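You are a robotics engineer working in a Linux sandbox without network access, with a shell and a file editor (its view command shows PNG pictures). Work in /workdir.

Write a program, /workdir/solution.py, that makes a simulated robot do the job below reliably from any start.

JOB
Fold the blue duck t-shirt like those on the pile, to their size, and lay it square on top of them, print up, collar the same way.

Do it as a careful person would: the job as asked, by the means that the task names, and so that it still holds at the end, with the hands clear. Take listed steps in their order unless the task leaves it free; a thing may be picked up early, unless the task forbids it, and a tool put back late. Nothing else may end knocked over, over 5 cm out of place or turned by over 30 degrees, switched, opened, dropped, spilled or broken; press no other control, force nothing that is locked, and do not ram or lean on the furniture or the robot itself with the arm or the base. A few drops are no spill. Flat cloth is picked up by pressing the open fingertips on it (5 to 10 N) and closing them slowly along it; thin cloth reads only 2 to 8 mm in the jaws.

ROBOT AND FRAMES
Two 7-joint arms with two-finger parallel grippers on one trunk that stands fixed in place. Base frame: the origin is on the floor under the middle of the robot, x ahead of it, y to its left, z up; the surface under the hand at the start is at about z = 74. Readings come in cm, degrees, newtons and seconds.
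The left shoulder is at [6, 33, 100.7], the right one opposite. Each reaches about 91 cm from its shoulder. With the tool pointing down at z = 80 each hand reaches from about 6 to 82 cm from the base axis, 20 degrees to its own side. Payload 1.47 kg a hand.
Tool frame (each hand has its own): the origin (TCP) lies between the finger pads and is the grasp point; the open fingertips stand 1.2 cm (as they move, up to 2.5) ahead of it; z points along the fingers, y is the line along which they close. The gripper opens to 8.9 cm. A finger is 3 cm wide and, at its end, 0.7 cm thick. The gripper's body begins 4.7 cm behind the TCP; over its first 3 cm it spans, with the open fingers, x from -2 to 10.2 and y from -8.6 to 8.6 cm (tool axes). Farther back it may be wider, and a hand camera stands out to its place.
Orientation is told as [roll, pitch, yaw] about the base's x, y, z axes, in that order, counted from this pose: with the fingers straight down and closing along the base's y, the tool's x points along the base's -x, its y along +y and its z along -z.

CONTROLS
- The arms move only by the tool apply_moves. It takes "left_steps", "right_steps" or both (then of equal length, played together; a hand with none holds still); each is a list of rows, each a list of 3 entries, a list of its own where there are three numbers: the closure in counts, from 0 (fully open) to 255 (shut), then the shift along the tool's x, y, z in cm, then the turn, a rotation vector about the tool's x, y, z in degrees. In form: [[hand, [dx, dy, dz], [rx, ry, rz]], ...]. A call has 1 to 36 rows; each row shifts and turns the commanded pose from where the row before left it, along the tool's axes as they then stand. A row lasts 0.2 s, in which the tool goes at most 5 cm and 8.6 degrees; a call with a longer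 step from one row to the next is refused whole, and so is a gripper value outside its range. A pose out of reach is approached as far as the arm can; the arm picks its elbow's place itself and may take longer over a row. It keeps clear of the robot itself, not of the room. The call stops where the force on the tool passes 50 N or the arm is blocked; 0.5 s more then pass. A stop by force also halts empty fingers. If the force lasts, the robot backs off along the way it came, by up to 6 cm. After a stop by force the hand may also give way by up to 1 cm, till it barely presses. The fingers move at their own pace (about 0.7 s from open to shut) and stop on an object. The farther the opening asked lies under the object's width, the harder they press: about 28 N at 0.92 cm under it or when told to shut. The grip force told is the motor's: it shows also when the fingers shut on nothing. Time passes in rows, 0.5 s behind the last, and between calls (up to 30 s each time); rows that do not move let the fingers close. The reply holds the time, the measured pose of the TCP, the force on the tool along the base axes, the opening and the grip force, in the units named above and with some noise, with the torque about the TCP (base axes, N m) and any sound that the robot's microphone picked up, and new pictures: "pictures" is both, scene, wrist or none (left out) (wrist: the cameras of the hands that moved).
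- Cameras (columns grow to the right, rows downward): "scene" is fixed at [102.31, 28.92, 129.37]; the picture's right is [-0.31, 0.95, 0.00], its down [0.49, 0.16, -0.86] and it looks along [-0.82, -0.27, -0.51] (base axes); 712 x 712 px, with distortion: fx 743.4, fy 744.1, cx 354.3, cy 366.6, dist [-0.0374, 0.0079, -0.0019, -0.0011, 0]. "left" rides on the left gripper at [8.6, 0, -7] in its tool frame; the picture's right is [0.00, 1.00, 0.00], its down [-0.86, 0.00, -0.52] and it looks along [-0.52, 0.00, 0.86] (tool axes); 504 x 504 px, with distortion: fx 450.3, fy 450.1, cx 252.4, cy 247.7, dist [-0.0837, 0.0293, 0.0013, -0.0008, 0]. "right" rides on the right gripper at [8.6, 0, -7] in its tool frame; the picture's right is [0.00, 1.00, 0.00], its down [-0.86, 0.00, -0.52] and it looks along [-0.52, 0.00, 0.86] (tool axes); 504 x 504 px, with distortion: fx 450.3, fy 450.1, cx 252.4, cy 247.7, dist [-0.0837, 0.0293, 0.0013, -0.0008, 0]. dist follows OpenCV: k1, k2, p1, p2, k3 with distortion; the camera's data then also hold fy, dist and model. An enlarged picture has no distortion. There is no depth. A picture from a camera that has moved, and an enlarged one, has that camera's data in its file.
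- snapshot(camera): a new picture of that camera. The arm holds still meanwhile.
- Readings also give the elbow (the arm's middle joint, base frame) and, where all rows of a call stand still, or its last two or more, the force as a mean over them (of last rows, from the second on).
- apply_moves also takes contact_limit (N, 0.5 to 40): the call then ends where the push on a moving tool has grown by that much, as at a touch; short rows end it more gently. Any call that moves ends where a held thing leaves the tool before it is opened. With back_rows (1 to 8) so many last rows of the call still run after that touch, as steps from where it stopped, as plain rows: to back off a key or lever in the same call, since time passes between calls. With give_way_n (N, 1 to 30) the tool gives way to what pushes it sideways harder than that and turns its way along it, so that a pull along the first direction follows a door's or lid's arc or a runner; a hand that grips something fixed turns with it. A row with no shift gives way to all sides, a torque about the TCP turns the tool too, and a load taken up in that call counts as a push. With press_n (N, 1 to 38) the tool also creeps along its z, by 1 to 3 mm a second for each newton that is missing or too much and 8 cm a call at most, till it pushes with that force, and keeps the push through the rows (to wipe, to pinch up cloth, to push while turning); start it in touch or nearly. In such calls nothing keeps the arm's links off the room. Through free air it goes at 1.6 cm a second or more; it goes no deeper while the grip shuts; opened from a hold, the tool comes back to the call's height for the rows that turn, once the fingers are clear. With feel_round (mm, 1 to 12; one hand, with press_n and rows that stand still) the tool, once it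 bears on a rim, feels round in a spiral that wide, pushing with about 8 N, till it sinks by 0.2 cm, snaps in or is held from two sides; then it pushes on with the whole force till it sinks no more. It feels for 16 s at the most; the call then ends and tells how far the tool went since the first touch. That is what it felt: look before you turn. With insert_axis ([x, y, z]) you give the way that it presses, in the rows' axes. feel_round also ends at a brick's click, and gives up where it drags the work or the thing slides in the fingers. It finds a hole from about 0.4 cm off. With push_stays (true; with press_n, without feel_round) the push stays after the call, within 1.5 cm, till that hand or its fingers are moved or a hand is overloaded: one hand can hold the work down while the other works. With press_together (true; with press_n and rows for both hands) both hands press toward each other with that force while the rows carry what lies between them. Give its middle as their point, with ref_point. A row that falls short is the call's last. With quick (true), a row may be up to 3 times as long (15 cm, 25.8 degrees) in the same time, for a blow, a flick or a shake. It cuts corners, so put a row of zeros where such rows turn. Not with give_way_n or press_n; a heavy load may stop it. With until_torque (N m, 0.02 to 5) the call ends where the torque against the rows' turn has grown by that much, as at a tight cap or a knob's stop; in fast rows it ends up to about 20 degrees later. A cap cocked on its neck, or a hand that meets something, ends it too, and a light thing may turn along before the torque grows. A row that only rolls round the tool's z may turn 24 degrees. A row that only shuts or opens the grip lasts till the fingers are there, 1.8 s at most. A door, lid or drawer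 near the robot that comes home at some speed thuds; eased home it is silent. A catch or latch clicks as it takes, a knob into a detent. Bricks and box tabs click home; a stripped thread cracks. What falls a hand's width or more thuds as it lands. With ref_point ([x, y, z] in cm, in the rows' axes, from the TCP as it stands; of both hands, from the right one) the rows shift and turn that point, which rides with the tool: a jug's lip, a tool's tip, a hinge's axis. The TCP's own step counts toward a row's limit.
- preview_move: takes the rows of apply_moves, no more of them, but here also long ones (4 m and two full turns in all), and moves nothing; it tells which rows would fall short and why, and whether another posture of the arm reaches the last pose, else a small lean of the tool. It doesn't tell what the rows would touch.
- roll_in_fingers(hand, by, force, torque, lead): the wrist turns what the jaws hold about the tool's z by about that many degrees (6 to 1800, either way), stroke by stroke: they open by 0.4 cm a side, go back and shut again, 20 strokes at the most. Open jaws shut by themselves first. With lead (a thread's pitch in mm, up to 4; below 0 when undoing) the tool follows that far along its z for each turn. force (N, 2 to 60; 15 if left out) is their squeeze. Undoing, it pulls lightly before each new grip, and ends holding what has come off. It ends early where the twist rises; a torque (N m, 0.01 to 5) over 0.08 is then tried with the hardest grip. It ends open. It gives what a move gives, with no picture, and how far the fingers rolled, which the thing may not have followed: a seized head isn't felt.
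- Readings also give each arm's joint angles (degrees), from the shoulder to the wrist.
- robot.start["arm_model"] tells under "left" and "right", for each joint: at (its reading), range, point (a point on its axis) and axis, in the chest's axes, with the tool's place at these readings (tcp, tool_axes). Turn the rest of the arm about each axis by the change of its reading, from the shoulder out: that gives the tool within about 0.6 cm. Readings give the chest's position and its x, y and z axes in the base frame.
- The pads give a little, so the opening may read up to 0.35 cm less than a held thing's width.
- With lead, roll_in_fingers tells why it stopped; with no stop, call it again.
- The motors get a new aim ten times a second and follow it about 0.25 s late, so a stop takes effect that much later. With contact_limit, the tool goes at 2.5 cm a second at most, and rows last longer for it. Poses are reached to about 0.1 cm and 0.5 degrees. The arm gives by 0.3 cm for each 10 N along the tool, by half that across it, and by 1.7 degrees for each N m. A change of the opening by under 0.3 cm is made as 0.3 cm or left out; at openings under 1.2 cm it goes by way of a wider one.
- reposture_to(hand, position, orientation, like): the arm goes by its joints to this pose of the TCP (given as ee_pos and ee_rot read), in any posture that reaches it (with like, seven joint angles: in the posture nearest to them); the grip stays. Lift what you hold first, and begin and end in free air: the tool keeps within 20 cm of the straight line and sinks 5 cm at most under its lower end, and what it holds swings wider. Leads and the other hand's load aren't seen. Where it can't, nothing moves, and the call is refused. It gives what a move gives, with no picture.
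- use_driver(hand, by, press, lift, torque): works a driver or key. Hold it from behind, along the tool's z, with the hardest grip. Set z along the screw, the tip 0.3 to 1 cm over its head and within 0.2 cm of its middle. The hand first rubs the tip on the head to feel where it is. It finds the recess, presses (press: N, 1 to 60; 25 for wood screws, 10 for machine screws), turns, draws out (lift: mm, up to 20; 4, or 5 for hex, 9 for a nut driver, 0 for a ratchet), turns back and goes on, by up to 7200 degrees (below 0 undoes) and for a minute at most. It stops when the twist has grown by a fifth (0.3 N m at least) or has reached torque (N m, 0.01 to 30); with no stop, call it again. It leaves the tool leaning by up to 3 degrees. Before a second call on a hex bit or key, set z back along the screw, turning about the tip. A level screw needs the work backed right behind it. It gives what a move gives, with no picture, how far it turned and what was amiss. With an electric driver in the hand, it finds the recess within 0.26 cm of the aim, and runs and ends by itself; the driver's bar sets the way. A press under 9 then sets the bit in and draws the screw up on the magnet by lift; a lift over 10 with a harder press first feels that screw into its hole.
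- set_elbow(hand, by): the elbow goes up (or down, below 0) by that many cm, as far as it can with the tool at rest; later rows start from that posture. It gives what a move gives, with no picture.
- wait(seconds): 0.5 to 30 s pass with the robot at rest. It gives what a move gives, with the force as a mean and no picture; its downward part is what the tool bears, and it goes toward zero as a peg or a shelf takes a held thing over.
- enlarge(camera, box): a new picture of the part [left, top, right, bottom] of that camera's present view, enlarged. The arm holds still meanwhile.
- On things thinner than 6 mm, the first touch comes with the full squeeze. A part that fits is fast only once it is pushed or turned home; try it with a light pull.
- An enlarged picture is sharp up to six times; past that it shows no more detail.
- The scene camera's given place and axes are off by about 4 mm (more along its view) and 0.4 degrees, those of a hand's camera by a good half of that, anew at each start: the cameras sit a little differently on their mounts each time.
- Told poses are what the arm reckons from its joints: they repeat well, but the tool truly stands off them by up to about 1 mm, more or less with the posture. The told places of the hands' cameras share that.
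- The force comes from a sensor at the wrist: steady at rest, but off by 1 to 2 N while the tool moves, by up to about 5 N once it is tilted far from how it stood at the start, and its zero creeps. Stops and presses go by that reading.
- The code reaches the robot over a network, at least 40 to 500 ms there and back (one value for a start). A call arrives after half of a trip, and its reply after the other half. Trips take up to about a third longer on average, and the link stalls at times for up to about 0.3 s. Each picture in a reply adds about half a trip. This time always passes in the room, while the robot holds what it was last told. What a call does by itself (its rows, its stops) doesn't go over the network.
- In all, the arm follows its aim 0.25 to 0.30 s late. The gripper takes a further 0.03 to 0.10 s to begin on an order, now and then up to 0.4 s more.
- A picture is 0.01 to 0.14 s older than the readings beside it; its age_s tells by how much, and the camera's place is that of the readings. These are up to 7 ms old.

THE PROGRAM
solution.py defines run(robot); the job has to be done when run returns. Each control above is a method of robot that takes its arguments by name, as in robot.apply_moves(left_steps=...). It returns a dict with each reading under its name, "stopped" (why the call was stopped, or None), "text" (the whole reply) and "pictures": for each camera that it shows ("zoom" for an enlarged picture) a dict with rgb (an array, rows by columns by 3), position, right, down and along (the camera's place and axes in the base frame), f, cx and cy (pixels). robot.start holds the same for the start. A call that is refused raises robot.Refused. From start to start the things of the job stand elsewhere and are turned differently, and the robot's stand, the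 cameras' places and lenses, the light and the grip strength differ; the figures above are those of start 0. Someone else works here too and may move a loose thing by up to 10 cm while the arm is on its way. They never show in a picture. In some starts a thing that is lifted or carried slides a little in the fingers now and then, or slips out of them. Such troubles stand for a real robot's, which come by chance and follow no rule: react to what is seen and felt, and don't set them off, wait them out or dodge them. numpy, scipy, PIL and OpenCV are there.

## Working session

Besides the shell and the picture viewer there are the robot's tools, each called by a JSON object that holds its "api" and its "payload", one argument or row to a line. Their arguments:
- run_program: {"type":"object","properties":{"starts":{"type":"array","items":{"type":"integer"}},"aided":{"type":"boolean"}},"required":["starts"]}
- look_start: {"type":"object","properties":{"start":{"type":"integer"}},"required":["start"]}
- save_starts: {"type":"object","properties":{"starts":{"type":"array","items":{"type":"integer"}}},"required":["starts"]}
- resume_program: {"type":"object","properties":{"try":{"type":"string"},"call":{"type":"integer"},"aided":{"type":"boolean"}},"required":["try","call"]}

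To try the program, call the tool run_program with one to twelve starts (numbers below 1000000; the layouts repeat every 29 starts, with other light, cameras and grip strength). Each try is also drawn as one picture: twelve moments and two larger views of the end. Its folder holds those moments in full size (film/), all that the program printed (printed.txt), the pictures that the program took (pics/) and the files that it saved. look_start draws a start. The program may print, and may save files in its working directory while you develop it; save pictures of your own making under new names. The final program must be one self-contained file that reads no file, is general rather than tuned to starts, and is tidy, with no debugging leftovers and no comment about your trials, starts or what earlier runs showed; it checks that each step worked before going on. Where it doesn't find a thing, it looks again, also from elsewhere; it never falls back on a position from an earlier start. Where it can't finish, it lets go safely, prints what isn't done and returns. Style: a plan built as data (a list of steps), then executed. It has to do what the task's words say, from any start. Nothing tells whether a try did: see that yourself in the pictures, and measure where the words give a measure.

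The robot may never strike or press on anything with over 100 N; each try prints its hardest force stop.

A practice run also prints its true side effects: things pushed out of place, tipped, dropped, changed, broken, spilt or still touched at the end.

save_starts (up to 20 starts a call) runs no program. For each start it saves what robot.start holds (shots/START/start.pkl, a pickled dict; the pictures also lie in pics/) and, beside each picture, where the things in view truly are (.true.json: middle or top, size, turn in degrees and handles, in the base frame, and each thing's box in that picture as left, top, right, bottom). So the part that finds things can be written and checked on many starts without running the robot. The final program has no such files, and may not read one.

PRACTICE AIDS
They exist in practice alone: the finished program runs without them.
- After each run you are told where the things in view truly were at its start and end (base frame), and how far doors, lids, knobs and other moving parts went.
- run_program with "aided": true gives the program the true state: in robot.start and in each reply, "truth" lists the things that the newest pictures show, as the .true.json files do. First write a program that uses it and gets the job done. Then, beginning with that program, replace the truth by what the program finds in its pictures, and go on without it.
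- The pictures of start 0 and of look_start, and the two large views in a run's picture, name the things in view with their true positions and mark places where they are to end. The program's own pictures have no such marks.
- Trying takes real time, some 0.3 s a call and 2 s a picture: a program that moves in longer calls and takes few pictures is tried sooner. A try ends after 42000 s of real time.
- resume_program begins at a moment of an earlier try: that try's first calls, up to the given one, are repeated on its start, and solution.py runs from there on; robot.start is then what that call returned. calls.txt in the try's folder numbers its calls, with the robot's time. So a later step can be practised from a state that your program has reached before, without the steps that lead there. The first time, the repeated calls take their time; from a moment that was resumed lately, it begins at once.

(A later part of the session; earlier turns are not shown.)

```bash
cd /workdir; cat dev/p2.py; cat tools/mock.py
```

```text
# ---------------------------------------------------------------- pictures

def project(picture, points):
    offset = points - picture['position']
    depth = offset @ picture['along']
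    x, y = (offset @ picture[axis] / np.maximum(depth, 1e-3) for axis in ('right', 'down'))
    r2 = x * x + y * y
    k1, k2, p1, p2, k3 = picture.get('dist', np.zeros(5))
    gain = 1 + r2 * (k1 + r2 * (k2 + r2 * k3))
    u = picture['f'] * (x * gain + 2 * p1 * x * y + p2 * (r2 + 2 * x * x)) + picture['cx']
    v = picture.get('fy', picture['f']) * (y * gain + p1 * (r2 + 2 * y * y) + 2 * p2 * x * y)
    return np.where((depth < 1) | (r2 > 1.2), -1e4, u), v + picture['cy']


def colours(picture):
    """Masks of wood, blue, yellow and green, judged against the wood's colour in that picture."""
    r, g, b = np.moveaxis(cv2.GaussianBlur(picture['rgb'], (0, 0), 0.7) + 1.0, -1, 0)
    warm = (r > g) & (b < 0.75 * r) & (b < 0.88 * g) & (r > 50)
    red_share, blue_share = ((np.median((r / g)[warm]), np.median((b / g)[warm]))
                             if warm.mean() > 0.02 else (1.3, 0.62))
    yellow = (b / g < 0.78 * blue_share) & (r / g < 0.96 * red_share) & (r > 0.95 * g) & (g > 60)
    return {'wood': (b / r < 0.5 * (blue_share / red_share + 0.88)) & (r > g) & (r > 30),
            'blue': (b - r > 0.22 * b + 4) & (b > 0.9 * g),
            'yellow': ndimage.binary_opening(yellow, iterations=2),
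            'green': (g > 1.08 * r) & (g > 1.2 * b) & (g > 30)}


class TopView:
    """The colour masks of a hand camera's picture, laid out on a level square about a middle."""

    def __init__(self, picture, middle, half, z):
        self.corner = np.asarray(middle, float) - half
        steps = np.arange(2 * half * PPC) / PPC
        x, y = np.meshgrid(*(self.corner[:, None] + steps), indexing='ij')
        u, v = np.float32(project(picture, np.stack([x, y, np.full_like(x, z)], -1)))
        rows, columns = picture['rgb'].shape[:2]
        own_fingers = (v > 0.6 * rows) & (abs(u - columns / 2) > 0.29 * columns)
        self.seen = (u > 1) & (u < columns - 2) & (v > 1) & (v < rows - 2) & ~own_fingers
        self.masks = {name: cv2.remap(np.float32(mask), u, v, cv2.INTER_LINEAR) * self.seen
                      for name, mask in colours(picture).items()}

    def places(self, mask):
        return self.corner + np.argwhere(mask) / PPC

    def sample(self, image, places):
        index = np.round((places - self.corner) * PPC).astype(int)
        index = np.clip(index, 0, len(image) - 1)
        return image[index[..., 0], index[..., 1]]


def largest(mask):
    labels, count = ndimage.label(mask)
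    return labels == 1 + np.argmax(np.bincount(labels.ravel())[1:]) if count else mask


# The outline runs anticlockwise in steps of STRIDE; duck holds the places where the print shows.
Cloth = namedtuple('Cloth', 'outline middle area duck whole')
STRIDE = 0.25


def find_cloth(pictures, middle, z, colour='blue', half=44):
    """The garment of that colour as one or two pictures show it from above, or None."""
    views = [TopView(picture, middle, half, z) for picture in pictures]
    layers = [np.stack([np.maximum(view.masks[colour], view.masks['yellow']),
                        view.masks['yellow'], view.masks[colour], view.seen]) for view in views]
    if len(layers) == 2:
        a, b = (layer[:, ::2, ::2] for layer in layers)

        def misfit(shift):
            cloth, seen = np.roll(b[[0, 3]], shift, (1, 2))
            return (abs(a[0] - cloth) * a[3] * seen).sum() + norm(shift)
        shift = np.array(min(product(range(-4, 5), repeat=2), key=misfit))
        layers = [np.roll(layers[0], -shift, (1, 2)), np.roll(layers[1], shift, (1, 2))]
    cloth, duck, plain, seen = np.sum(layers, 0)
    mask = cv2.GaussianBlur(cloth / np.maximum(seen, 1), (0, 0), 1.0) > 0.5
    labels, count = ndimage.label(mask)
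    weights = ndimage.sum(plain / np.maximum(seen, 1), labels, range(1, count + 1))
    if count == 0 or weights.max() < 25 * PPC ** 2:
        return None
    mask = ndimage.binary_fill_holes(labels == 1 + np.argmax(weights))
    contours = cv2.findContours(np.uint8(mask), cv2.RETR_EXTERNAL, cv2.CHAIN_APPROX_NONE)[0]
    points = views[0].corner + max(contours, key=len)[:, 0, ::-1] / PPC
    if cv2.contourArea(np.float32(points), True) < 0:
        points = points[::-1]
    points = ndimage.gaussian_filter1d(points, 1.2, axis=0, mode='wrap')
    along = np.r_[0, np.cumsum(norm(np.diff(points, axis=0)))]
    marks = np.arange(0, along[-1], STRIDE)
    outline = np.stack([np.interp(marks, along, axis) for axis in points.T], 1)
    hidden = ndimage.binary_dilation(seen == 0, iterations=3, border_value=1)
    return Cloth(outline, views[0].places(mask).mean(0), mask.sum() / PPC ** 2,
                 views[0].places(mask & (duck > 0.5 * seen)), not (mask & hidden).any())


def find_edges(pictures, inside, z):
    """The table's front edge (x) and left edge (y), going out from a place on it."""
    views = [TopView(picture, inside, 50, z) for picture in pictures]
    wood = sum(view.masks['wood'] for view in views) / np.maximum(sum(v.seen for v in views), 1)
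    top = largest(ndimage.binary_opening(wood > 0.5, iterations=4))
    rows, columns = (np.flatnonzero(top.sum(axis) > 12 * PPC) for axis in (1, 0))
    if len(rows) == 0 or len(columns) == 0:
        raise Setback('the table is not in view')
    return views[0].corner + np.array([rows[0], columns[-1]]) / PPC


def find_tray(pictures, near, rim):
    """The tray's middle and the heading of its right wall's normal, from the rim's outer edge."""
    views = [TopView(picture, near, 42, rim) for picture in pictures]
    normals = np.repeat(towards(np.arange(4) * 90.0), 12, 0)
    run = np.tile(np.linspace(-0.85, 0.85, 12), 4)[:, None]
    edge = (normals + run * normals[:, ::-1]) * TRAY_SIZE / 2
    best = np.r_[near, -90.0]
    for reach, spacing, swing, tick, band in ((14, 1.0, 90, 4, 1.0), (1.2, 0.2, 4, 0.5, 0.4)):
        offsets = np.arange(-reach, reach + 0.01, spacing)
        middles = best[:2] + np.array(list(product(offsets, offsets)))
        woods = [cv2.GaussianBlur(view.masks['wood'], (0, 0), band * PPC / 2) for view in views]
        fits = []
        for angle in best[2] + np.arange(-swing, swing, tick):
            points, out = middles[:, None] + edge @ frame(angle), normals @ frame(angle)
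            score = 0.0
            for view, wood, picture in zip(views, woods, pictures):
                # A wall that faces the camera hides the wood beside its rim.
                clear = ((points - picture['position'][:2]) * out).sum(-1) > -1
                clear &= view.sample(view.seen, points - out * band)
                step = view.sample(wood, points + out * band) - view.sample(wood, points - out * band)
                score = score + (step * clear).mean(1)
            fits.append((score.max(), *middles[score.argmax()], angle))
        score, *best = max(fits)
        best = np.array(best)
    log('tray', best, 'score', round(float(score), 2))  # dev
    if score < 0.2:
        raise Setback('the tray is not in view')
    return np.r_[best[:2], wrap(best[2] + 90, 180) - 90]


# ---------------------------------------------------------------- reading an outline

# heading points from the body to the collar; ends are the outline's indices of the two corners.
Neck = namedtuple('Neck', 'misfit middle heading ends')
Box = namedtuple('Box', 'middle heading length width')


def find_neck(cloth, shoulders=True):
    """The best notch between two sharp corners, with a sloping shoulder on either side."""
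    points = cloth.outline
    count = len(points)
    turn = wrap(heading(np.roll(points, -4, 0) - points) - heading(points - np.roll(points, 4, 0)))
    corners = np.flatnonzero((turn > 25) & (turn == ndimage.maximum_filter1d(turn, 7, mode='wrap')))
    best = Neck(np.inf, None, None, None)
    for i, j in product(corners, corners):
        run, chord = (j - i) % count, norm(points[j] - points[i])
        if run * STRIDE > 17 or not 7 < chord < 13:
            continue
        middle, angle = (points[i] + points[j]) / 2, heading(points[j] - points[i]) - 90
        up, across = frame(angle) @ (points[(i + np.arange(-32, run + 33)) % count] - middle).T
        shape = np.clip(1 - (2 * across[32:-32] / chord) ** 2, 0, 1) ** 0.8
        depth = -(up[32:-32] @ shape) / (shape @ shape)
        misfit = ((np.std(up[32:-32] + depth * shape) / 0.3) ** 2 + ((chord - NECK_WIDTH) / 1.5) ** 2
                  + (excess(1.2, depth) / 0.3) ** 2 + (excess(depth, 2.4) / 0.8) ** 2
                  + (excess(60, turn[[i, j]]) ** 2).sum() / 25 ** 2)
        for part, way in ((slice(24, None, -1), -1), (slice(-25, None), 1)) if shoulders else ():
            line = np.stack([across[part] * way, -up[part]], 1)
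            slope = heading(line[-1] - line[0])
            misfit += min((excess(abs(slope - 27), 10) / 12) ** 2
                          + (np.std(line @ towards(slope + 90)) / 0.35) ** 2
                          + (excess(abs(line[0, 1] - 1.3), 0.6) / 0.5) ** 2, 5)
        if misfit < best.misfit:
            best = Neck(misfit, middle, angle, (i, j))
    return best


def cut(points, at):
    """Lowest and highest second coordinate of an outline where its first one has a value."""
    near = points[abs(points[:, 0] - at) < 0.4, 1]
    return (near.min(), near.max()) if len(near) else (0.0, 0.0)


def find_box(cloth, about):
    """The rectangle along an outline's sides, with its heading near a given one."""
    steps = np.roll(cloth.outline, -6, 0) - np.roll(cloth.outline, 6, 0)
    angle = about
    for window in (25, 12, 8):
        off = wrap(heading(steps) - angle, 90)
        angle += np.mean(off[abs(off) < window]) if (abs(off) < window).any() else 0
    points = cloth.outline @ frame(angle).T
    low, high = np.percentile(points, [1, 99], axis=0)
    return Box((low + high) / 2 @ frame(angle), angle, *(high - low))


def find_hem(cloth, neck):
    """The middle of the hem, if the shirt lies flat with both sleeves out; else None."""
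    angle = neck.heading
    for _ in range(3):
        points = (cloth.outline - neck.middle) @ frame(angle).T
        sides = np.array([cut(points, -down) for down in (27, 30, 33, 36)])
        angle -= np.degrees(np.arctan2(sides.mean(), 31.5))
    middle, widths = sides.mean(), sides[:, 1] - sides[:, 0]
    lengths = -np.array([cut(points[:, ::-1], middle + u)[0] for u in (-11, -6, 0, 6, 11)])
    sleeves = points[(points[:, 0] > -23) & (points[:, 0] < -5), 1]
    log('flat', float(angle), 'skew', float(wrap(angle - neck.heading)), 'widths', widths, 'lengths', lengths, 'sleeves', np.array([sleeves.min(), sleeves.max()]) if len(sleeves) else None, 'duck', len(cloth.duck) // PPC ** 2)  # dev
    if (widths.min() < BODY_WIDTH - 3 or widths.max() > BODY_WIDTH + 3 or len(sleeves) == 0
            or abs(lengths - BODY_LENGTH).max() > 3.5 or abs(wrap(angle - neck.heading)) > 15
            or min(-sleeves.min(), sleeves.max()) < BODY_WIDTH / 2 + 1):
        return None
    return neck.middle + np.array([-np.median(lengths), middle]) @ frame(angle)


def find_tip(cloth, way):
    """The outline's farthest point in a direction, and the direction from there into the cloth."""
    points = cloth.outline
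    tip = points[np.argmax(points @ way)]
    return tip, unit(unit(points[norm(points - tip) < 5].mean(0) - tip) - 0.3 * way)


"""Kinematic dry run with the arm's IK: row limits, reach, joint ends, clearances; renders a flat texture of the table."""
import sys, pickle, glob, json, numpy as np, cv2
sys.path.insert(0,'/workdir/tools')
import vis
from kin import Chain
from scipy.spatial.transform import Rotation as Rot
D=np.diag([-1.,1,-1]); SH={'left':np.array([6,33,100.7]),'right':np.array([6,-33,100.7])}
B=(0,120,-130,70); PPC=8
class Refused(Exception): pass
def balls(c,q):
    p,R,J,P=c.fk(q); z=R[:,2]
    seg=lambda a,b,r,n,name:[(*(a+(b-a)*t),r,name) for t in np.linspace(0,1,n)]
    w5=J[3:,4]*np.sign(J[3:,4]@(P[4]-P[3])); knee=P[4]-w5*22
    o=seg(P[0],P[2],5.5,5,0)+seg(P[3],knee,5.5,3,1)+seg(knee,P[4],4.8,5,2)+seg(P[4],p-z*24.7,5,2,3)+seg(p-z*24.7,p-z*8,4.5,5,4)
    o+=seg(p-z*6-R[:,1]*4.5,p-z*6+R[:,1]*4.5,2.5,3,5)+seg(p+R@[8.6,0,-8],p+R@[5,0,-10],2.6,2,6)+seg(p-z*2,p+z*1.2,1.5,2,7)
    return np.array(o)
NAMES='upper elbow fore wrist body knuckle camera finger'.split()
class Mock:
    Refused=Refused
    def __init__(s,start=0,tex=None,q=None,truth=None,render=True):
        s.start=pickle.load(open(f'/workdir/shots/{start}/start.pkl','rb')); s.render=render
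        s.truth=truth or json.load(open(f'/workdir/shots/{start}/pics/000_scene.true.json'))['things']
        s.start['truth']=s.truth
        s.c={h:Chain(s.start['arm_model'][h]) for h in SH}
        s.q={h:np.radians(q[h] if q else s.start[h+'_joint angles']) for h in SH}
        s.p={};s.R={}
        for h in SH: s.p[h],s.R[h]=s.c[h].fk(s.q[h])[:2]
        s.g={h:0 for h in SH}; s.t=0; s.warn=[]; s.obst=[]
        s.tex=tex if tex is not None else np.full(((B[1]-B[0])*PPC,(B[3]-B[2])*PPC,3),(200,160,100),np.uint8)
        pics=s.start['pictures']; s.start.update(s.reply()); s.start['pictures']=pics
    def pic(s,h,box=None):
        c=dict(s.start['pictures'][h])
        if h!='scene':
            R=s.R[h]; c.update(position=s.p[h]+R@[8.6,0,-7],right=R@[0,1,0],down=R@[-.8557,0,-.5175],along=R@[-.5175,0,.8557])
        n=c['rgb'].shape[0]
        if box is not None:
            k=n/(box[2]-box[0]); c.update(f=c['f']*k,cx=(c['cx']-box[0])*k,cy=(c['cy']-box[1])*k); c.pop('dist'); c.pop('fy')
        if not s.render: return c
        v,u=np.mgrid[:n,:n]
        K=np.array([[c['f'],0,c['cx']],[0,c.get('fy',c['f']),c['cy']],[0,0,1.]])
        xy=cv2.undistortPoints(np.stack([u,v],-1).reshape(-1,1,2).astype(float),K,np.asarray(c.get('dist',np.zeros(5)),float)).reshape(n,n,2)
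        d=xy[...,:1]*c['right']+xy[...,1:]*c['down']+c['along']
        P=c['position']+d*((74.3-c['position'][2])/np.minimum(d[...,2:],-1e-3))
        c['rgb']=cv2.remap(s.tex,((B[3]-P[...,1])*PPC-.5).astype('f'),((B[1]-P[...,0])*PPC-.5).astype('f'),1)
        return c
    def reply(s,pics=(),text=''):
        r=dict(s.start); r.update(time=round(s.t,1),text=text,stopped=None,pictures={h:s.pic(h) for h in pics})
        for h in SH:
            r[h+'_ee_pos']=s.p[h].round(2).tolist(); r[h+'_ee_rot']=Rot.from_matrix(s.R[h]@D).as_euler('xyz',degrees=True).tolist()
            r[h+'_opening']=round(max(0.4,8.9*(1-s.g[h]/255)),2); r[h+'_grasp_force']=25. if s.g[h]>245 else 0.
            r[h+'_joint angles']=np.degrees(s.q[h]).round(1).tolist()
        return r
    def check(s,warn,i):
        b={h:balls(s.c[h],s.q[h]) for h in SH}
        def put(k,v,txt):
            if k not in warn or v<warn[k][0]: warn[k]=(v,txt)
        d=np.linalg.norm(b['left'][:,None,:3]-b['right'][None,:,:3],axis=-1)-b['left'][:,None,3]-b['right'][None,:,3]
        k=np.unravel_index(d.argmin(),d.shape)
        if d.min()<4: put('close',d.min(),f"WARN arms close {d.min():.1f} row {i} {NAMES[int(b['left'][k[0],4])]}/{NAMES[int(b['right'][k[1],4])]}")
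        for h in SH:
            m=b[h][b[h][:,4]<7]; lo=m[:,2]-m[:,3]
            if lo.min()<75.5: put(h+'low',lo.min(),f'WARN {h} {NAMES[int(m[lo.argmin(),4])]} low {lo.min():.1f} row {i}')
            m=b[h][b[h][:,4]>=3]; e=np.hypot(np.hypot(m[:,0]-6,m[:,1]-SH[h][1]),np.maximum(m[:,2]-101,0))-m[:,3]-6
            if e.min()<4: put(h+'base',e.min(),f'WARN {h} near its base {e.min():.1f} row {i}')
            q=np.degrees(s.q[h]); rg=np.degrees(s.c[h].rng); e=np.minimum(q-rg[:,0],rg[:,1]-q)
            if e.min()<8: put(h+'joint',e.min(),f'WARN {h} joint {e.argmin()+1} at {q[e.argmin()]:.0f} row {i}')
            if q[3]<22: put(h+'str',q[3],f'WARN {h} stretched j4={q[3]:.0f} row {i}')
        return put
    def apply_moves(s,left_steps=None,right_steps=None,pictures=None,quick=False,**k):
        st={h:v for h,v in (('left',left_steps),('right',right_steps)) if v}
        json.dumps([st,k]); assert len({len(v) for v in st.values()})==1
        warn={}
        for i in range(len(next(iter(st.values())))):
            assert i<36
            bad={}; dq=0
            for h,rows in st.items():
                g,d,r=rows[i]; m=3 if quick else 1
                assert 0<=g<=255 and np.linalg.norm(d)<=5*m and (np.linalg.norm(r)<=8.6*m or (abs(r[2])<=24 and np.hypot(r[0],r[1])<1e-6 and np.linalg.norm(d)<1e-6)),(h,i,rows[i])
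                q0=s.q[h]; dp=s.R[h]@d; dr=Rot.from_rotvec(np.array(r)/2,degrees=True).as_matrix()
                for _ in range(2):
                    s.p[h]=s.p[h]+dp/2; s.R[h]=s.R[h]@dr
                    s.q[h],e,a=s.c[h].ik(s.q[h],s.p[h],s.R[h],lam=0.01)
                s.g[h]=g; dq=max(dq,np.degrees(np.abs(s.q[h]-q0).max()))
                if e>0.3 or a>1: bad[h]=e
            put=s.check(warn,i)
            for h,e in bad.items(): put(h+'far',-e,f'WARN {h} SHORT {e:.1f} row {i} at {s.p[h].round()}')
            if dq>(45 if quick else 30): put('fast',-dq,f'WARN fast joint {dq:.0f} row {i}')
            s.t+=.2
        s.t+=.9
        w=[t for v,t in warn.values()]; s.warn+=w
        return s.reply({'both':['scene',*st],'wrist':list(st),'scene':['scene']}.get(pictures,[]),'\n'.join(['time']+w))
    def reposture_to(s,hand,position,orientation,like=None):
        json.dumps([position,orientation,like])
        s.p[hand]=np.array(position,float); s.R[hand]=Rot.from_euler('xyz',orientation,degrees=True).as_matrix()@D
        s.q[hand],e,a=s.c[hand].ik(np.radians(like) if like else s.q[hand],s.p[hand],s.R[hand],it=100,lam=0.01); s.t+=2.5
        return s.reply(text='time'+('\nWARN reposture short' if e>.3 else ''))
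    def wait(s,seconds): s.t+=seconds; return s.reply()
    def snapshot(s,camera): return dict(pictures={camera:s.pic(camera)},text='',stopped=None,truth=s.truth)
    def enlarge(s,camera,box): return dict(pictures={'zoom':s.pic(camera,box)},text='',stopped=None,truth=s.truth)
    def preview_move(s,**k): return dict(text='every row is in reach',stopped=None)
def tex_from(*pngs): return vis.mosaic([vis.load(p) for p in pngs],*B,74.3,PPC)
def dry(m,show=True):
    import runpy,os
    f=runpy.run_path('/workdir/solution.py')['run']; os.chdir('/workdir/tmp'); open('log.txt','w')
    try: f(m)
    finally:
        if show: print(''.join(l[:210].rstrip()+'\n' for l in open('log.txt') if not l.startswith(('     truth','     tray'))))
        os.chdir('/workdir')
```

```bash
cd /workdir; cat dev/lib.py; cat dev/e8.py
```

```text
import time, pickle
import numpy as np, cv2
from scipy import ndimage as ndi
from scipy.spatial.transform import Rotation as Rot
T0 = time.time()
def log(*a):
    with open('log.txt', 'a') as f: print(*a, file=f)
DOWN = np.diag([-1.0, 1.0, -1.0])
SHOULDER = {'left': np.array([6.0, 33.0, 100.7]), 'right': np.array([6.0, -33.0, 100.7])}
SIDE = {'left': 1, 'right': -1}
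OTHER = {'left': 'right', 'right': 'left'}
TABLE = 74.0

def unit(v):
    v = np.asarray(v, float)
    return v / max(np.linalg.norm(v), 1e-9)
def heading(v):
    return float(np.degrees(np.arctan2(v[1], v[0])))
def towards(deg):
    return np.array([np.cos(np.radians(deg)), np.sin(np.radians(deg))])
def wrap(a, period=360.0):
    return (a + period / 2) % period - period / 2
def axes_of(pose):
    lean = Rot.from_rotvec([pose[5], -pose[4], 0.0], degrees=True)
    return (lean * Rot.from_euler('z', pose[3], degrees=True)).as_matrix() @ DOWN
def azimuth(hand, p):
    return heading(np.asarray(p[:2]) - SHOULDER[hand][:2])
def legal_yaw(hand, p, yaw, period=360.0):
    mid = azimuth(hand, p) + 175 * SIDE[hand]
    return mid + wrap(yaw - mid, period)
def pose_from(hand, r, near=None):
    p = np.array(r[hand + '_ee_pos'], float)
    R = Rot.from_euler('xyz', r[hand + '_ee_rot'], degrees=True).as_matrix() @ DOWN
    z = R[:, 2]
    lean = unit(z[:2]) * np.degrees(np.arccos(np.clip(-z[2], -1, 1)))
    flat = Rot.from_rotvec([lean[1], -lean[0], 0.0], degrees=True).as_matrix().T @ R @ DOWN
    yaw = heading(flat[:, 0])
    if near is None:
        near = azimuth(hand, p) + SIDE[hand] * (r[hand + '_joint angles'][6] + 170)
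    return np.r_[p, near + wrap(yaw - near), lean]
def lean_for(hand, p, least=0.0, span=61.5):
    d = np.asarray(p[:3], float) - SHOULDER[hand]
    r = np.hypot(d[0], d[1])
    t = np.arange(least, 110.0)
    a = np.radians(t + 17)
    need = np.hypot(r - 25.8 * np.sin(a), d[2] + 25.8 * np.cos(a))
    ok = need <= span
    return unit(d[:2]) * t[np.argmax(ok) if ok.any() else np.argmin(need)]
def pose(hand, p, yaw=None, lean=None, period=360.0):
    yaw = azimuth(hand, p) + 180 if yaw is None else yaw
    return np.r_[p, legal_yaw(hand, p, yaw, period), lean_for(hand, p) if lean is None else lean]
def view_pose(hand, p, at):
    """Pose with the TCP at p and the camera above the fingers, looking at a point."""
    d = np.asarray(at, float) - p
    out = unit(np.asarray(p[:2]) - SHOULDER[hand][:2])
    best = pose(hand, p, lean=out * 31)
    for _ in range(6):
        R = axes_of(best)
        cam = best[:3] + R @ [8.6, 0, -7]
        err = unit(np.asarray(at) - cam) - R @ [-0.52, 0, 0.86]
        best[4:] += np.degrees(err[:2])
    return best

class Arms:
    def __init__(self, robot):
        self.robot, self.last = robot, robot.start
        self.aim = {h: pose_from(h, self.last) for h in SIDE}
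        self.grip = {h: 0 if self.last[h + '_opening'] > 8.5 else 255 if self.last[h + '_grasp_force'] > 10 else counts(self.last[h + '_opening']) for h in SIDE}
        self.n = 0
    def play(self, tracks, tag='', **opt):
        """tracks: hand -> list of (pose, closure), one for each row."""
        n = max(map(len, tracks.values()))
        for i in range(0, n, 36):
            steps = {}
            for h, tr in tracks.items():
                tr = list(tr) + [tr[-1]] * (n - len(tr))
                rows, a = [], self.aim[h]
                for b, g in tr[i:i + 36]:
                    Ra = axes_of(a)
                    rows.append([int(round(g)), (Ra.T @ (b[:3] - a[:3])).tolist(),
                                 Rot.from_matrix(Ra.T @ axes_of(b)).as_rotvec(degrees=True).tolist()])
                    a = b
                steps[h + '_steps'] = rows
                self.aim[h], self.grip[h] = np.array(a, float), g
            o = opt if i + 36 >= n else {k: v for k, v in opt.items() if k != 'pictures'}
            self.last = self.robot.apply_moves(**steps, **o)
            self.n += 1
            self.say(tag)
            if self.last['stopped'] or 'out of reach' in self.last['text'] or 'press_n' in opt:
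                for h in tracks:
                    self.aim[h] = pose_from(h, self.last, self.aim[h][3])
            if self.last['stopped']:
                break
        return self.last
    def line(self, starts, goals, step=4.8, turn=8.0, least=1, grips=None):
        n = least
        for h, b in goals.items():
            d = b - starts[h]
            n = max(n, np.linalg.norm(d[:3]) / step, np.linalg.norm(d[3:]) / turn * 1.05)
        n = int(np.ceil(n))
        return {h: [(starts[h] + (b - starts[h]) * (i + 1) / n, (grips or {}).get(h, self.grip[h])) for i in range(n)] for h, b in goals.items()}
    def path(self, *legs):
        """legs: dicts with hand -> pose, and optionally step, rows, grips."""
        at, grips = dict(self.aim), dict(self.grip)
        hands = [h for h in SIDE if any(h in l or h in l.get('grips', {}) for l in legs)]
        out = {h: [] for h in hands}
        for l in legs:
            grips.update(l.get('grips', {}))
            goals = {h: np.array(l.get(h, at[h]), float) for h in hands}
            for h, tr in self.line(at, goals, l.get('step', 4.8), 8.0 if l.get('step', 4.8) <= 5 else 20.0, least=l.get('rows', 1), grips=grips).items():
                out[h] += tr
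            at.update(goals)
        return out
    def go(self, *legs, tag='', **opt):
        if any(l.get('step', 0) > 5 for l in legs): opt['quick'] = True
        return self.play(self.path(*legs), tag, **opt)
    def pinch(self, hands, rows=5, tag='pinch', **opt):
        tr = {h: [(self.aim[h], g) for g in np.r_[self.grip[h], np.linspace(self.grip[h], 255, rows + 1)[1:]]] for h in hands}
        return self.play(tr, tag, press_n=7, **opt)
    def snap(self, cam):
        r = self.robot.snapshot(camera=cam)
        self.n += 1
        self.truth(r)
        return r['pictures'][cam]
    def truth(self, r):
        for t in r.get('truth') or []:
            if r.get('pictures'):
                if 'own_corners' in t:
                    self.shirt = t
                    log('     truth', t['own_corners'], t['neck'], t['lies_open'], t['top_z'])
                elif 'tray' in t['name']:
                    self.tray = t
                    log('     tray', t['centre'], t['yaw'], t['tilt'])
    def say(self, tag):
        r = self.last
        f = lambda v: '[' + ' '.join(f'{x:.1f}' for x in v) + ']'
        log(f"#{self.n} {tag} t={r['time']} real={time.time() - T0:.0f}", r['stopped'] or '', *[f"{h[0].upper()} {f(r[h + '_ee_pos'])} F{f(r[h + '_wrist_force'])} o={r[h + '_opening']} j{np.round(r[h + '_joint angles']).astype(int)}" for h in SIDE])
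        for l in r['text'].split('\n'):
            if not l.startswith(('time', 'left_', 'right_', 'chest', 'left joints', 'right joints')): log('    ', l[:220])
        self.truth(r)
def counts(opening):
    return int(round(255 * (1 - opening / 8.9)))
def tip_length(opening):
    return 2.5 - 5.5 + np.sqrt(5.5 ** 2 - (opening / 2 - 0.92) ** 2)
def raised(p, dz):
    return np.asarray(p, float) + [0, 0, dz, 0, 0, 0]

def project(c, P):
    d = np.asarray(P, float) - c['position']
    z = d @ c['along']; zz = np.maximum(z, 1e-3)
    x, y = d @ c['right'] / zz, d @ c['down'] / zz
    r2 = x * x + y * y
    if c.get('dist') is not None:
        k1, k2, p1, p2, k3 = c['dist']
        g = 1 + r2 * (k1 + r2 * (k2 + r2 * k3))
        x, y = x * g + 2 * p1 * x * y + p2 * (r2 + 2 * x * x), y * g + p1 * (r2 + 2 * y * y) + 2 * p2 * x * y
    uv = np.stack([c['f'] * x + c['cx'], c.get('fy', c['f']) * y + c['cy']], -1)
    uv[(z < 1) | (r2 > 1.2)] = -1e4
    return uv
def on_plane(c, uv, z):
    K = np.array([[c['f'], 0, c['cx']], [0, c.get('fy', c['f']), c['cy']], [0, 0, 1.0]])
    xy = cv2.undistortPoints(np.asarray(uv, float).reshape(-1, 1, 2), K, np.asarray(c.get('dist', np.zeros(5)), float)).reshape(-1, 2)
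    d = xy[:, :1] * c['right'] + xy[:, 1:] * c['down'] + c['along']
    return c['position'] + d * ((z - c['position'][2]) / np.minimum(d[:, 2], -1e-3))[:, None]
def blue(rgb):
    r, g, b = np.moveaxis(cv2.GaussianBlur(rgb, (0, 0), 0.7).astype(float), -1, 0)
    return (b - r > 0.22 * b + 4) & (b > 0.9 * g)
def biggest(m):
    lab, n = ndi.label(m)
    return lab == 1 + np.argmax(np.bincount(lab.ravel())[1:]) if n else m
def blue_points(c, z=TABLE + 0.5):
    m = biggest(ndi.binary_opening(blue(c['rgb'])))
    return on_plane(c, np.argwhere(m)[:, ::-1], z)[:, :2]

TIP = 2.45
def wrist_span(hand, q):
    z = axes_of(q)[:, 2]
    w = q[:3] - 24.7 * z - SHOULDER[hand]
    return np.hypot(w @ z, np.linalg.norm(w - z * (w @ z)) - 7.6)
def tips_at(hand, p, yaw, lean=(0, 0)):
    """Pose with the shut fingertips at p; leans further out where the reach asks for it."""
    out = unit(np.asarray(p[:2]) - SHOULDER[hand][:2])
    best = None
    for extra in range(0, 90, 2):
        q = np.r_[p, yaw, np.asarray(lean) + out * extra]
        q[:3] -= axes_of(q)[:, 2] * TIP
        s = wrist_span(hand, q)
        if s <= 62.0:
            return q
        if best is None or s < best[0]:
            best = s, q
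    return best[1]
def back(q, d):
    return np.r_[q[:3] - axes_of(q)[:, 2] * d, q[3:]]
def look(a, c, half=14, tag='look', pre=()):
    x = min(c[0] - 8, 50)
    return a.go(*pre, {'left': view_pose('left', np.array([x, c[1] + half + 2, 118]), [*c, 74]), 'right': view_pose('right', np.array([x, c[1] - half - 2, 118]), [*c, 74]), 'step': 12, 'grips': {'left': 0, 'right': 0}}, tag=tag, pictures='wrist')
def outline(pic, z=TABLE + 0.4):
    m = biggest(ndi.binary_opening(blue(pic['rgb'])))
    cs = cv2.findContours(m.astype(np.uint8), cv2.RETR_EXTERNAL, cv2.CHAIN_APPROX_NONE)[0]
    return on_plane(pic, max(cs, key=len)[:, 0], z)[:, :2]
def square_up(a, h, q):
    like = [-SIDE[h] * azimuth(h, q), 5, 0, 100, 0, 70, SIDE[h] * (q[3] - azimuth(h, q)) - 180]
    a.last = a.robot.reposture_to(hand=h, position=q[:3].tolist(), orientation=Rot.from_matrix(axes_of(q) @ DOWN).as_euler('xyz', degrees=True).tolist(), like=[float(x) for x in like])
    a.aim[h] = np.array(q); a.n += 1; a.say('square')
def low_corner(q, opening):
    R = axes_of(q)
    return -R[2, 2] * tip_length(opening) + abs(R[2, 0]) * 1.1 + abs(R[2, 1]) * (opening / 2 + 0.7)
def on_table(h, p, yaw, lean, opening, z=TABLE):
    q = np.r_[p, 0, yaw, lean]
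    q[:2] -= axes_of(q)[:2, 2] * TIP
    q[2] = z + low_corner(q, opening)
    return q
def edge_pinch(a, spots, bite=3.2, gap=0.8, z=0.05, idle={}, tag='pinch'):
    """spots: hand -> (edge point, outward normal, yaw, lean)."""
    o = bite + gap
    at = lambda t: {h: on_table(h, p + n * ((gap - bite) / 2 - 0.35 * o * t), yaw, lean, o * (1 - t), TABLE + z) for h, (p, n, yaw, lean) in spots.items()}
    g = at(0)
    a.go({**idle, **{h: raised(q, 7) for h, q in g.items()}, 'step': 12, 'grips': {h: counts(o) for h in g}}, tag='over')
    a.go({**{h: raised(q, 1.0) for h, q in g.items()}, 'step': 4}, {**g, 'rows': 2},
         *[{**at(t), 'grips': {h: counts(o * (1 - t)) for h in g}} for t in (0.25, 0.5, 0.75, 1)], tag=tag, pictures='wrist')
    return at(1)
def ridge_pinch(a, spots, o=5.0, z=0.05, tag='ridge'):
    """spots: hand -> (point, yaw, lean)."""
    at = lambda t: {h: on_table(h, p, yaw, lean, o * (1 - t), TABLE + z) + [0, 0, 0.11 * (round(t * 5) % 2), 0, 0, 0] for h, (p, yaw, lean) in spots.items()}
    g = at(0)
    a.go({**{h: raised(q, 7) for h, q in g.items()}, 'step': 12, 'grips': {h: counts(o) for h in g}}, tag='over')
    a.go({**{h: raised(q, 1.0) for h, q in g.items()}, 'step': 4}, {**g, 'rows': 2},
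         *[{**at(t), 'grips': {h: counts(o * (1 - t)) for h in g}} for t in (0.2, 0.4, 0.6, 0.8, 1)], tag=tag, pictures='wrist')
def sweep(end, d, o=3.0):
    mv = lambda s, z: {h: q + np.r_[d * s, z, 0, 0, 0] for h, q in end.items()}
    return [{**mv(0.3, 0.1), 'grips': {h: counts(o) for h in end}}, mv(1.2, 0.3), {**mv(4.5, 0.3), 'rows': 2}, {**mv(5.5, 8), 'rows': 2}]
def run(robot):
    a = Arms(robot)
    O = np.zeros(2)
    P = {'left': np.array([37.6, 5.9]), 'right': np.array([74.1, 8.9])}
    psi0 = heading(P['left'] - P['right']) % 360
    span = np.linalg.norm(P['left'] - P['right']) + 0.5
    off = {'left': 0, 'right': -180}
    square_up(a, 'right', pose('right', [58, -8, 98], psi0 - 200))
    square_up(a, 'left', pose('left', [44, 20, 98], psi0))
    ridge_pinch(a, {'left': (P['left'], psi0, O), 'right': (P['right'], psi0 - 180, -towards(psi0) * 30)})
    def pair(c, psi, s, z, lean=O, more=0):
        return {h: tips_at(h, [*(c + towards(psi) * SIDE[h] * s / 2 + towards(psi - 90) * SIDE[h] * more / 2), TABLE + z], psi + off[h], lean) for h in SIDE}
    c0 = (P['left'] + P['right']) / 2
    psi = 45; d = towards(psi - 90)
    C = np.array([54.8, 3.0])
    turn = C + d * (6 - 22.8)
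    legs = [{h: raised(a.aim[h], 14) for h in SIDE}, pair(c0 - [0, 4], psi0 - 25, span, 30)]
    legs += [{**pair(turn + d * 26, p, span, 35), 'step': 8} for p in (125, 95, 70, psi)]
    a.go(*legs, {'rows': 1}, tag='hang')
    end = pair(turn + d * 22.8, psi, span, 1.3, -d * 20, 1.0)
    a.go(pair(turn + d * 7, psi, span, 15), {**pair(turn, psi, span, 8), 'step': 3.5}, {'rows': 1}, pair(turn + d * 4, psi, span, 12), pair(turn + d * 9, psi, span, 13.5), pair(turn + d * 20, psi, span, 4.5, -d * 16, 1.0), {**end, 'rows': 2}, *sweep(end, d), tag='fold')
    r = look(a, C, half=12)
    robot.enlarge(camera='left', box=[80, 60, 420, 400])
    Q = outline(r['pictures']['left'], TABLE + 1)
    V = towards(psi); U = towards(psi + 90)
    s, u = (Q - C) @ V, (Q - C) @ U
    E = np.array([(k, u[np.abs(s - k) < 1].min(), u[np.abs(s - k) < 1].max()) for k in range(-16, 18, 4)])
    log('strip', s.min(), s.max(), E.round(1).tolist())
    m = s.max() - 21.6
    k, b = np.polyfit(E[:, 0], E[:, 1:].mean(1), 1)
    c = C + V * m + U * (b + k * m); psi += np.degrees(np.arctan(k))
    h = 'right'
    side = view_pose('left', np.array([48, 34, 100.]), [60, -3, 86])
    square_up(a, 'left', pose('left', [48, 30, 108], 180, lean=np.array([10, -10.])))
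    square_up(a, h, pose(h, [*c, 98], psi - 270))
    a.go({'left': side, 'step': 12}, tag='side')
    ridge_pinch(a, {h: (c, psi - 270, O)}, o=8.6, z=0.2, tag='centre')
    a.snap('left')
    def at(p, psi, s, z, th=0): return tips_at(h, [*(p + towards(psi) * s), z], psi - 270, towards(psi) * th)
    a.go({h: at(c, psi, 0, 84), 'step': 3}, {'left': side}, tag='half up', pictures='both')
    a.go({h: at(c, psi, 0, 96), 'step': 3}, {'left': side}, tag='hang', pictures='both')
    def lay(e, psi, z, pre=()):
        end = at(e, psi, 3.6, z + 1.3, 28)
        a.go(*pre, {h: at(e, psi, 21, z + 20)}, {h: at(e, psi, 17, z + 15.5, 4), 'step': 3}, {h: at(e, psi, 7, z + 4.5, 22), 'step': 3}, {h: end, 'rows': 2}, *sweep({h: end}, -towards(psi)), tag='lay')
    e, psi = np.array([58.0, -5.0]), 20
    lay(e, psi, 74)
    r = look(a, e + towards(psi) * 10, half=12)
    robot.enlarge(camera='right', box=[130, 110, 370, 350])
    Q = outline(r['pictures']['right'], TABLE + 1.2); V = towards(psi); U = towards(psi + 90)
    s, u = (Q - e) @ V, (Q - e) @ U
    mid = (np.percentile(u, 3) + np.percentile(u, 97)) / 2; e0 = s[np.abs(u - mid) < 2].min()
    fill = cv2.contourArea(Q.astype('f')) / np.ptp(s) / np.ptp(u)
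    log('packet', e0, s.max(), u.min(), u.max(), fill)
    if fill < 0.78: return
    e = e + V * e0 + U * mid
    def scoop(s, o, th=30):
        q = on_table(h, O, psi - 270, V * th, o, TABLE + 0.05); R = axes_of(q)
        q[:2] = e + V * s - R[:2, 2] * tip_length(o) + V * (o / 2) * np.cos(np.radians(th))
        return q
    square_up(a, h, raised(scoop(-1.5, 5), 20))
    side = view_pose('left', np.array([48, 34, 100.]), [62, -3, 86])
    a.go({h: raised(scoop(-1.5, 5), 8), 'step': 12, 'grips': {h: counts(5)}, 'left': side}, tag='to scoop')
    a.go({h: raised(scoop(-1.2, 5), 1)}, {h: scoop(-0.7, 5), 'rows': 2}, *[{h: scoop(-0.7 + 4 * t, 5 * (1 - t)), 'grips': {h: counts(5 * (1 - t))}} for t in (0.25, 0.5, 0.75, 1)], {'left': side}, tag='shut', pictures='wrist')
    a.go({h: at(e, psi, 7, 80, 25), 'step': 3}, {h: at(e, psi, 16, 97, 0), 'step': 3}, {'left': side}, tag='hang', pictures='both')
    e = np.array([43.4, -83.5])
    lay(e, 0, 78.3, [{h: at(np.array([60., -35]), 10, 0, 106)}, {h: at(e, 0, 21, 104)}])
    a.go({h: view_pose(h, np.array([48, -78, 112]), [54, -83.5, 80]), 'grips': {h: 0}, 'step': 8}, tag='off', pictures='wrist')
    robot.enlarge(camera='right', box=[100, 100, 400, 400])
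```

```bash
cd /workdir; cat dev/e2.py; echo -------; cat dev/e3.py; echo ------; cat dev/e4.py
```

```text
def start_part(a):
    for t in a.robot.start['truth']:
        if 'tray' in t['name']: a.tray = t
    c = blue_points(a.robot.start['pictures']['scene'], 79).mean(0)
    a.go({'left': view_pose('left', np.array([c[0] - 5, c[1] + 16, 135]), [c[0], c[1] + 8, 74]), 'right': view_pose('right', np.array([c[0] - 8, c[1] - 35, 135]), [c[0], c[1] - 35, 74])}, tag='survey', pictures='wrist')
    p = np.array([c[0] - 8, c[1] - 68, 130])
    a.go({'right': view_pose('right', p, [c[0], c[1] - 80, 74])}, tag='pile', pictures='wrist')
    if not hasattr(a, 'tray'):
        a.tray = dict(centre=[c[0], c[1], 77], yaw=-109)
    tc, yaw = np.array(a.tray['centre'][:2]), a.tray['yaw']
    rim = tc + towards(yaw) * 12.3
    g = pose('right', [*rim, 79.3], yaw + 90, period=180)
    a.go({'right': raised(g, 10), 'grips': {'right': 100}}, tag='over rim', pictures='wrist')
    a.go({'right': g, 'step': 3}, {'grips': {'right': 255}}, tag='rim')
    g2 = g + [0, -48, 0.3, wrap(-90 - yaw), 0, 0]
    g2[0] = tc[0]
    a.go({'right': raised(g, 0.3)}, {'right': g2}, {'right': raised(g2, -0.3)}, {'grips': {'right': 100}}, {'right': raised(g2, 12)}, tag='slide')
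    tc = g2[:2] + [0, 12.3]
    r = a.go({'right': view_pose('right', np.array([tc[0] - 2, tc[1], 112]), [*tc, 76]), 'grips': {'right': 0}}, tag='look', pictures='wrist')
    s = blue_points(r['pictures']['right'], 80).mean(0)
    g = pose('right', [*s, 81.0], 180)
    a.go({'right': raised(g, 8), 'grips': {'right': 70}}, tag='above')
    cy = tc[1] + 52
    x = min(tc[0], 56)
    a.go({'right': g}, {'grips': {'right': 255}}, {'right': pose('right', [*s, 122], 180)},
         {'right': pose('right', [x, cy + 14, 122], 200), 'left': pose('left', [35, cy + 45, 125])},
         {'right': pose('right', [x, cy - 30, 86], 200), 'left': view_pose('left', np.array([x - 8, cy + 12, 120]), [x, cy - 5, 74])}, tag='rope', pictures='both')
    return x, cy
def run(robot):
    a = Arms(robot)
    start_part(a)
-------
def tip_of(pic, holder, along):
    P = blue_points(pic)
    d = (P - holder[:2]) @ along
    tip = P[d > d.max() - 0.4].mean(0)
    near = P[np.linalg.norm(P - tip, axis=1) < 5]
    inward = unit(near.mean(0) - tip)
    return tip, inward
def corner_pose(h, tip, inward, opening, depth=2.6):
    p = tip + inward * depth
    return pose(h, [*p, TABLE + tip_length(opening) + 0.5], heading(inward))
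def run(robot):
    a = Arms(robot); a.truth(robot.start)
    x, cy = 55, -3
    tip, inward = tip_of(robot.start['pictures']['left'], a.aim['right'], towards(90))
    g = corner_pose('left', tip, inward, 6)
    log('tip', tip, inward, g)
    a.go({'left': raised(g, 5), 'step': 12, 'grips': {'left': counts(6)}}, {'left': g, 'step': 3}, tag='down')
    a.pinch(['left'], pictures='wrist')
    yaw = a.aim['left'][3]
    a.go({'left': raised(a.aim['left'], 2), 'grips': {'right': 0}, 'rows': 2},
         {'left': pose('left', [x - 3, cy - 8, 110], yaw), 'right': pose('right', [x - 5, cy - 45, 105], 180), 'step': 9},
         {'left': pose('left', [x - 3, cy - 20, 132], yaw), 'right': pose('right', [x - 8, cy - 52, 115], 150), 'step': 9}, {'rows': 2}, tag='hang', pictures='both')
    a.go({'left': pose('left', [x, cy + 25, 92], yaw), 'right': view_pose('right', np.array([x - 8, cy - 25, 120]), [x, cy - 8, 74]), 'step': 8}, tag='rope2', pictures='both')
    tip, inward = tip_of(a.last['pictures']['right'], a.aim['left'], towards(-90))
    g = corner_pose('right', tip, inward, 6)
    span = np.linalg.norm(g[:3] - a.aim['left'][:3])
    log('tip', tip, inward, g, span)
    a.go({'right': raised(g, 5), 'step': 12, 'grips': {'right': counts(6)}}, {'right': g, 'step': 3}, tag='down')
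    a.pinch(['right'], pictures='wrist')
    def pair(x, z, s):
        return {'left': pose('left', [x, cy + s / 2, z], 270), 'right': pose('right', [x, cy - s / 2, z], 90)}
    a.go({**pair(x + 8, 110, span), 'step': 8}, {**pair(x + 15, 110, span + 1)}, {'rows': 2}, tag='diag', pictures='both')
    a.go({**pair(x - 15, 79, span), 'step': 6}, {'grips': {'left': 100, 'right': 100}, 'rows': 2, **pair(x - 15, 79.2, span + 1)},
         {**pair(x - 15, 90, span + 8), 'step': 8},
         {'left': view_pose('left', np.array([x - 8, cy + 16, 122]), [x, cy, 74]), 'right': view_pose('right', np.array([x - 8, cy - 16, 122]), [x, cy, 74]), 'step': 12, 'grips': {'left': 0, 'right': 0}}, tag='lay', pictures='wrist')
    pickle.dump(robot.enlarge(camera='left', box=[100, 80, 400, 380])['pictures'], open('zoom.pkl', 'wb'))
------
def frame(a):
    K = np.array(a.shirt['own_corners'])[:, :2]
    hem, top = K[:2].mean(0), K[2:].mean(0)
    v = unit(top - hem)
    return hem, v, np.array([-v[1], v[0]]) * np.sign(v[0])
def side_edge(P, hem, v, u, along):
    s = np.abs((P - hem) @ v - along) < 0.6
    return ((P[s] - hem) @ u).max() if s.any() else 14.0
def side_fold(a, hem, v, u, P, jobs, tag):
    spots, plan = {}, {}
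    for h, (along, line, lean) in jobs.items():
        e = side_edge(P, hem, v, u, along)
        p = hem + v * along + u * e
        spots[h] = (p, u, legal_yaw(h, p, 180 if along < 10 or len(jobs) == 1 else 0))
        if len(jobs) == 2 and along > 10: spots[h] = (p, u, legal_yaw(h, p, 180))
        plan[h] = (along, e - 1.2, line - (e - 3.0 - line - 1.5), e - 3.0 - line, lean)
        log(tag, h, 'edge', e, plan[h])
    edge_pinch(a, spots, idle={h: pose(h, [35, SIDE[h] * 42, 115]) for h in SIDE if h not in spots})
    legs = []
    for t in np.linspace(0, 1, 9)[1:]:
        leg = {}
        for h, (along, u0, u1, r, lean) in plan.items():
            s = (1 - np.cos(np.pi * t)) / 2
            z = TABLE + 0.2 + 1.8 * t + (0.6 * r + 1) * np.sin(np.pi * t)
            leg[h] = tips_at(h, [*(hem + v * along + u * (u0 + (u1 - u0) * s)), z], spots[h][2], u * (-4 + lean * t))
        legs.append(leg)
    end = legs[-1]
    legs += [{**{h: raised(q, 0.05) for h, q in end.items()}, 'grips': {h: counts(2.5) for h in end}, 'rows': 2},
             {h: raised(back(q, 4), 1.5) for h, q in end.items()}, {h: raised(back(q, 4), 7) for h, q in end.items()}]
    a.go(*legs, tag=tag)
    look(a, hem + v * 18)
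def run(robot):
    a = Arms(robot)
    spots = {}
    for h, p, n in (('left', [45.8, 15.0], [0.05, 1]), ('right', [62.9, -0.5], [0.95, 0.3])):
        n = unit(n)
        spots[h] = (np.array(p), n, heading(n) - 90 + (180 if h == 'left' else 0))
    spots['left'] = (*spots['left'][:2], 177)
    spots['right'] = (*spots['right'][:2], -252.5)
    edge_pinch(a, spots)
    def pair(x, z, tilt, s=22.5):
        return {h: tips_at(h, [x, -3 + SIDE[h] * s / 2, z], 90 if h == 'left' else -270, [tilt, -SIDE[h] * 15]) for h in SIDE}
    a.go({**{h: raised(a.aim[h], 10) for h in SIDE}, 'step': 6}, {**pair(68, 114, 10), 'step': 7}, {**pair(80, 113, 20), 'rows': 4}, {'rows': 1}, tag='hang', pictures='both')
    end = pair(39, 75.5, 40)
    a.go({**pair(50, 83, 30), 'step': 5.5}, {**end, 'rows': 3}, {**{h: raised(q, 0.05) for h, q in end.items()}, 'grips': {h: counts(2.5) for h in SIDE}, 'rows': 2},
         {h: raised(back(q, 5), 1) for h, q in end.items()}, {h: raised(back(q, 5), 10) for h, q in end.items()}, tag='lay')
    r = look(a, [55, -3])
    for h in SIDE: robot.enlarge(camera=h, box=[50, 20, 450, 420])
    if a.shirt['lies_open'] < 0.8: return
    hem, v, u = frame(a)
    P = outline(r['pictures']['left'])
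    side_fold(a, hem, v, u, P, {'left': (18.5, 9.0, 35)}, 'sleeveL')
    P2 = outline(a.last['pictures']['left'])
    side_fold(a, hem, v, u, P2, {'left': (2.2, 7.5, 35)}, 'hemL')
    P3 = outline(a.last['pictures']['right'])
    side_fold(a, hem, v, -u, P3, {'right': (21, 9.0, 0), 'left': (2.2, 7.0, 20)}, 'bothR')
```

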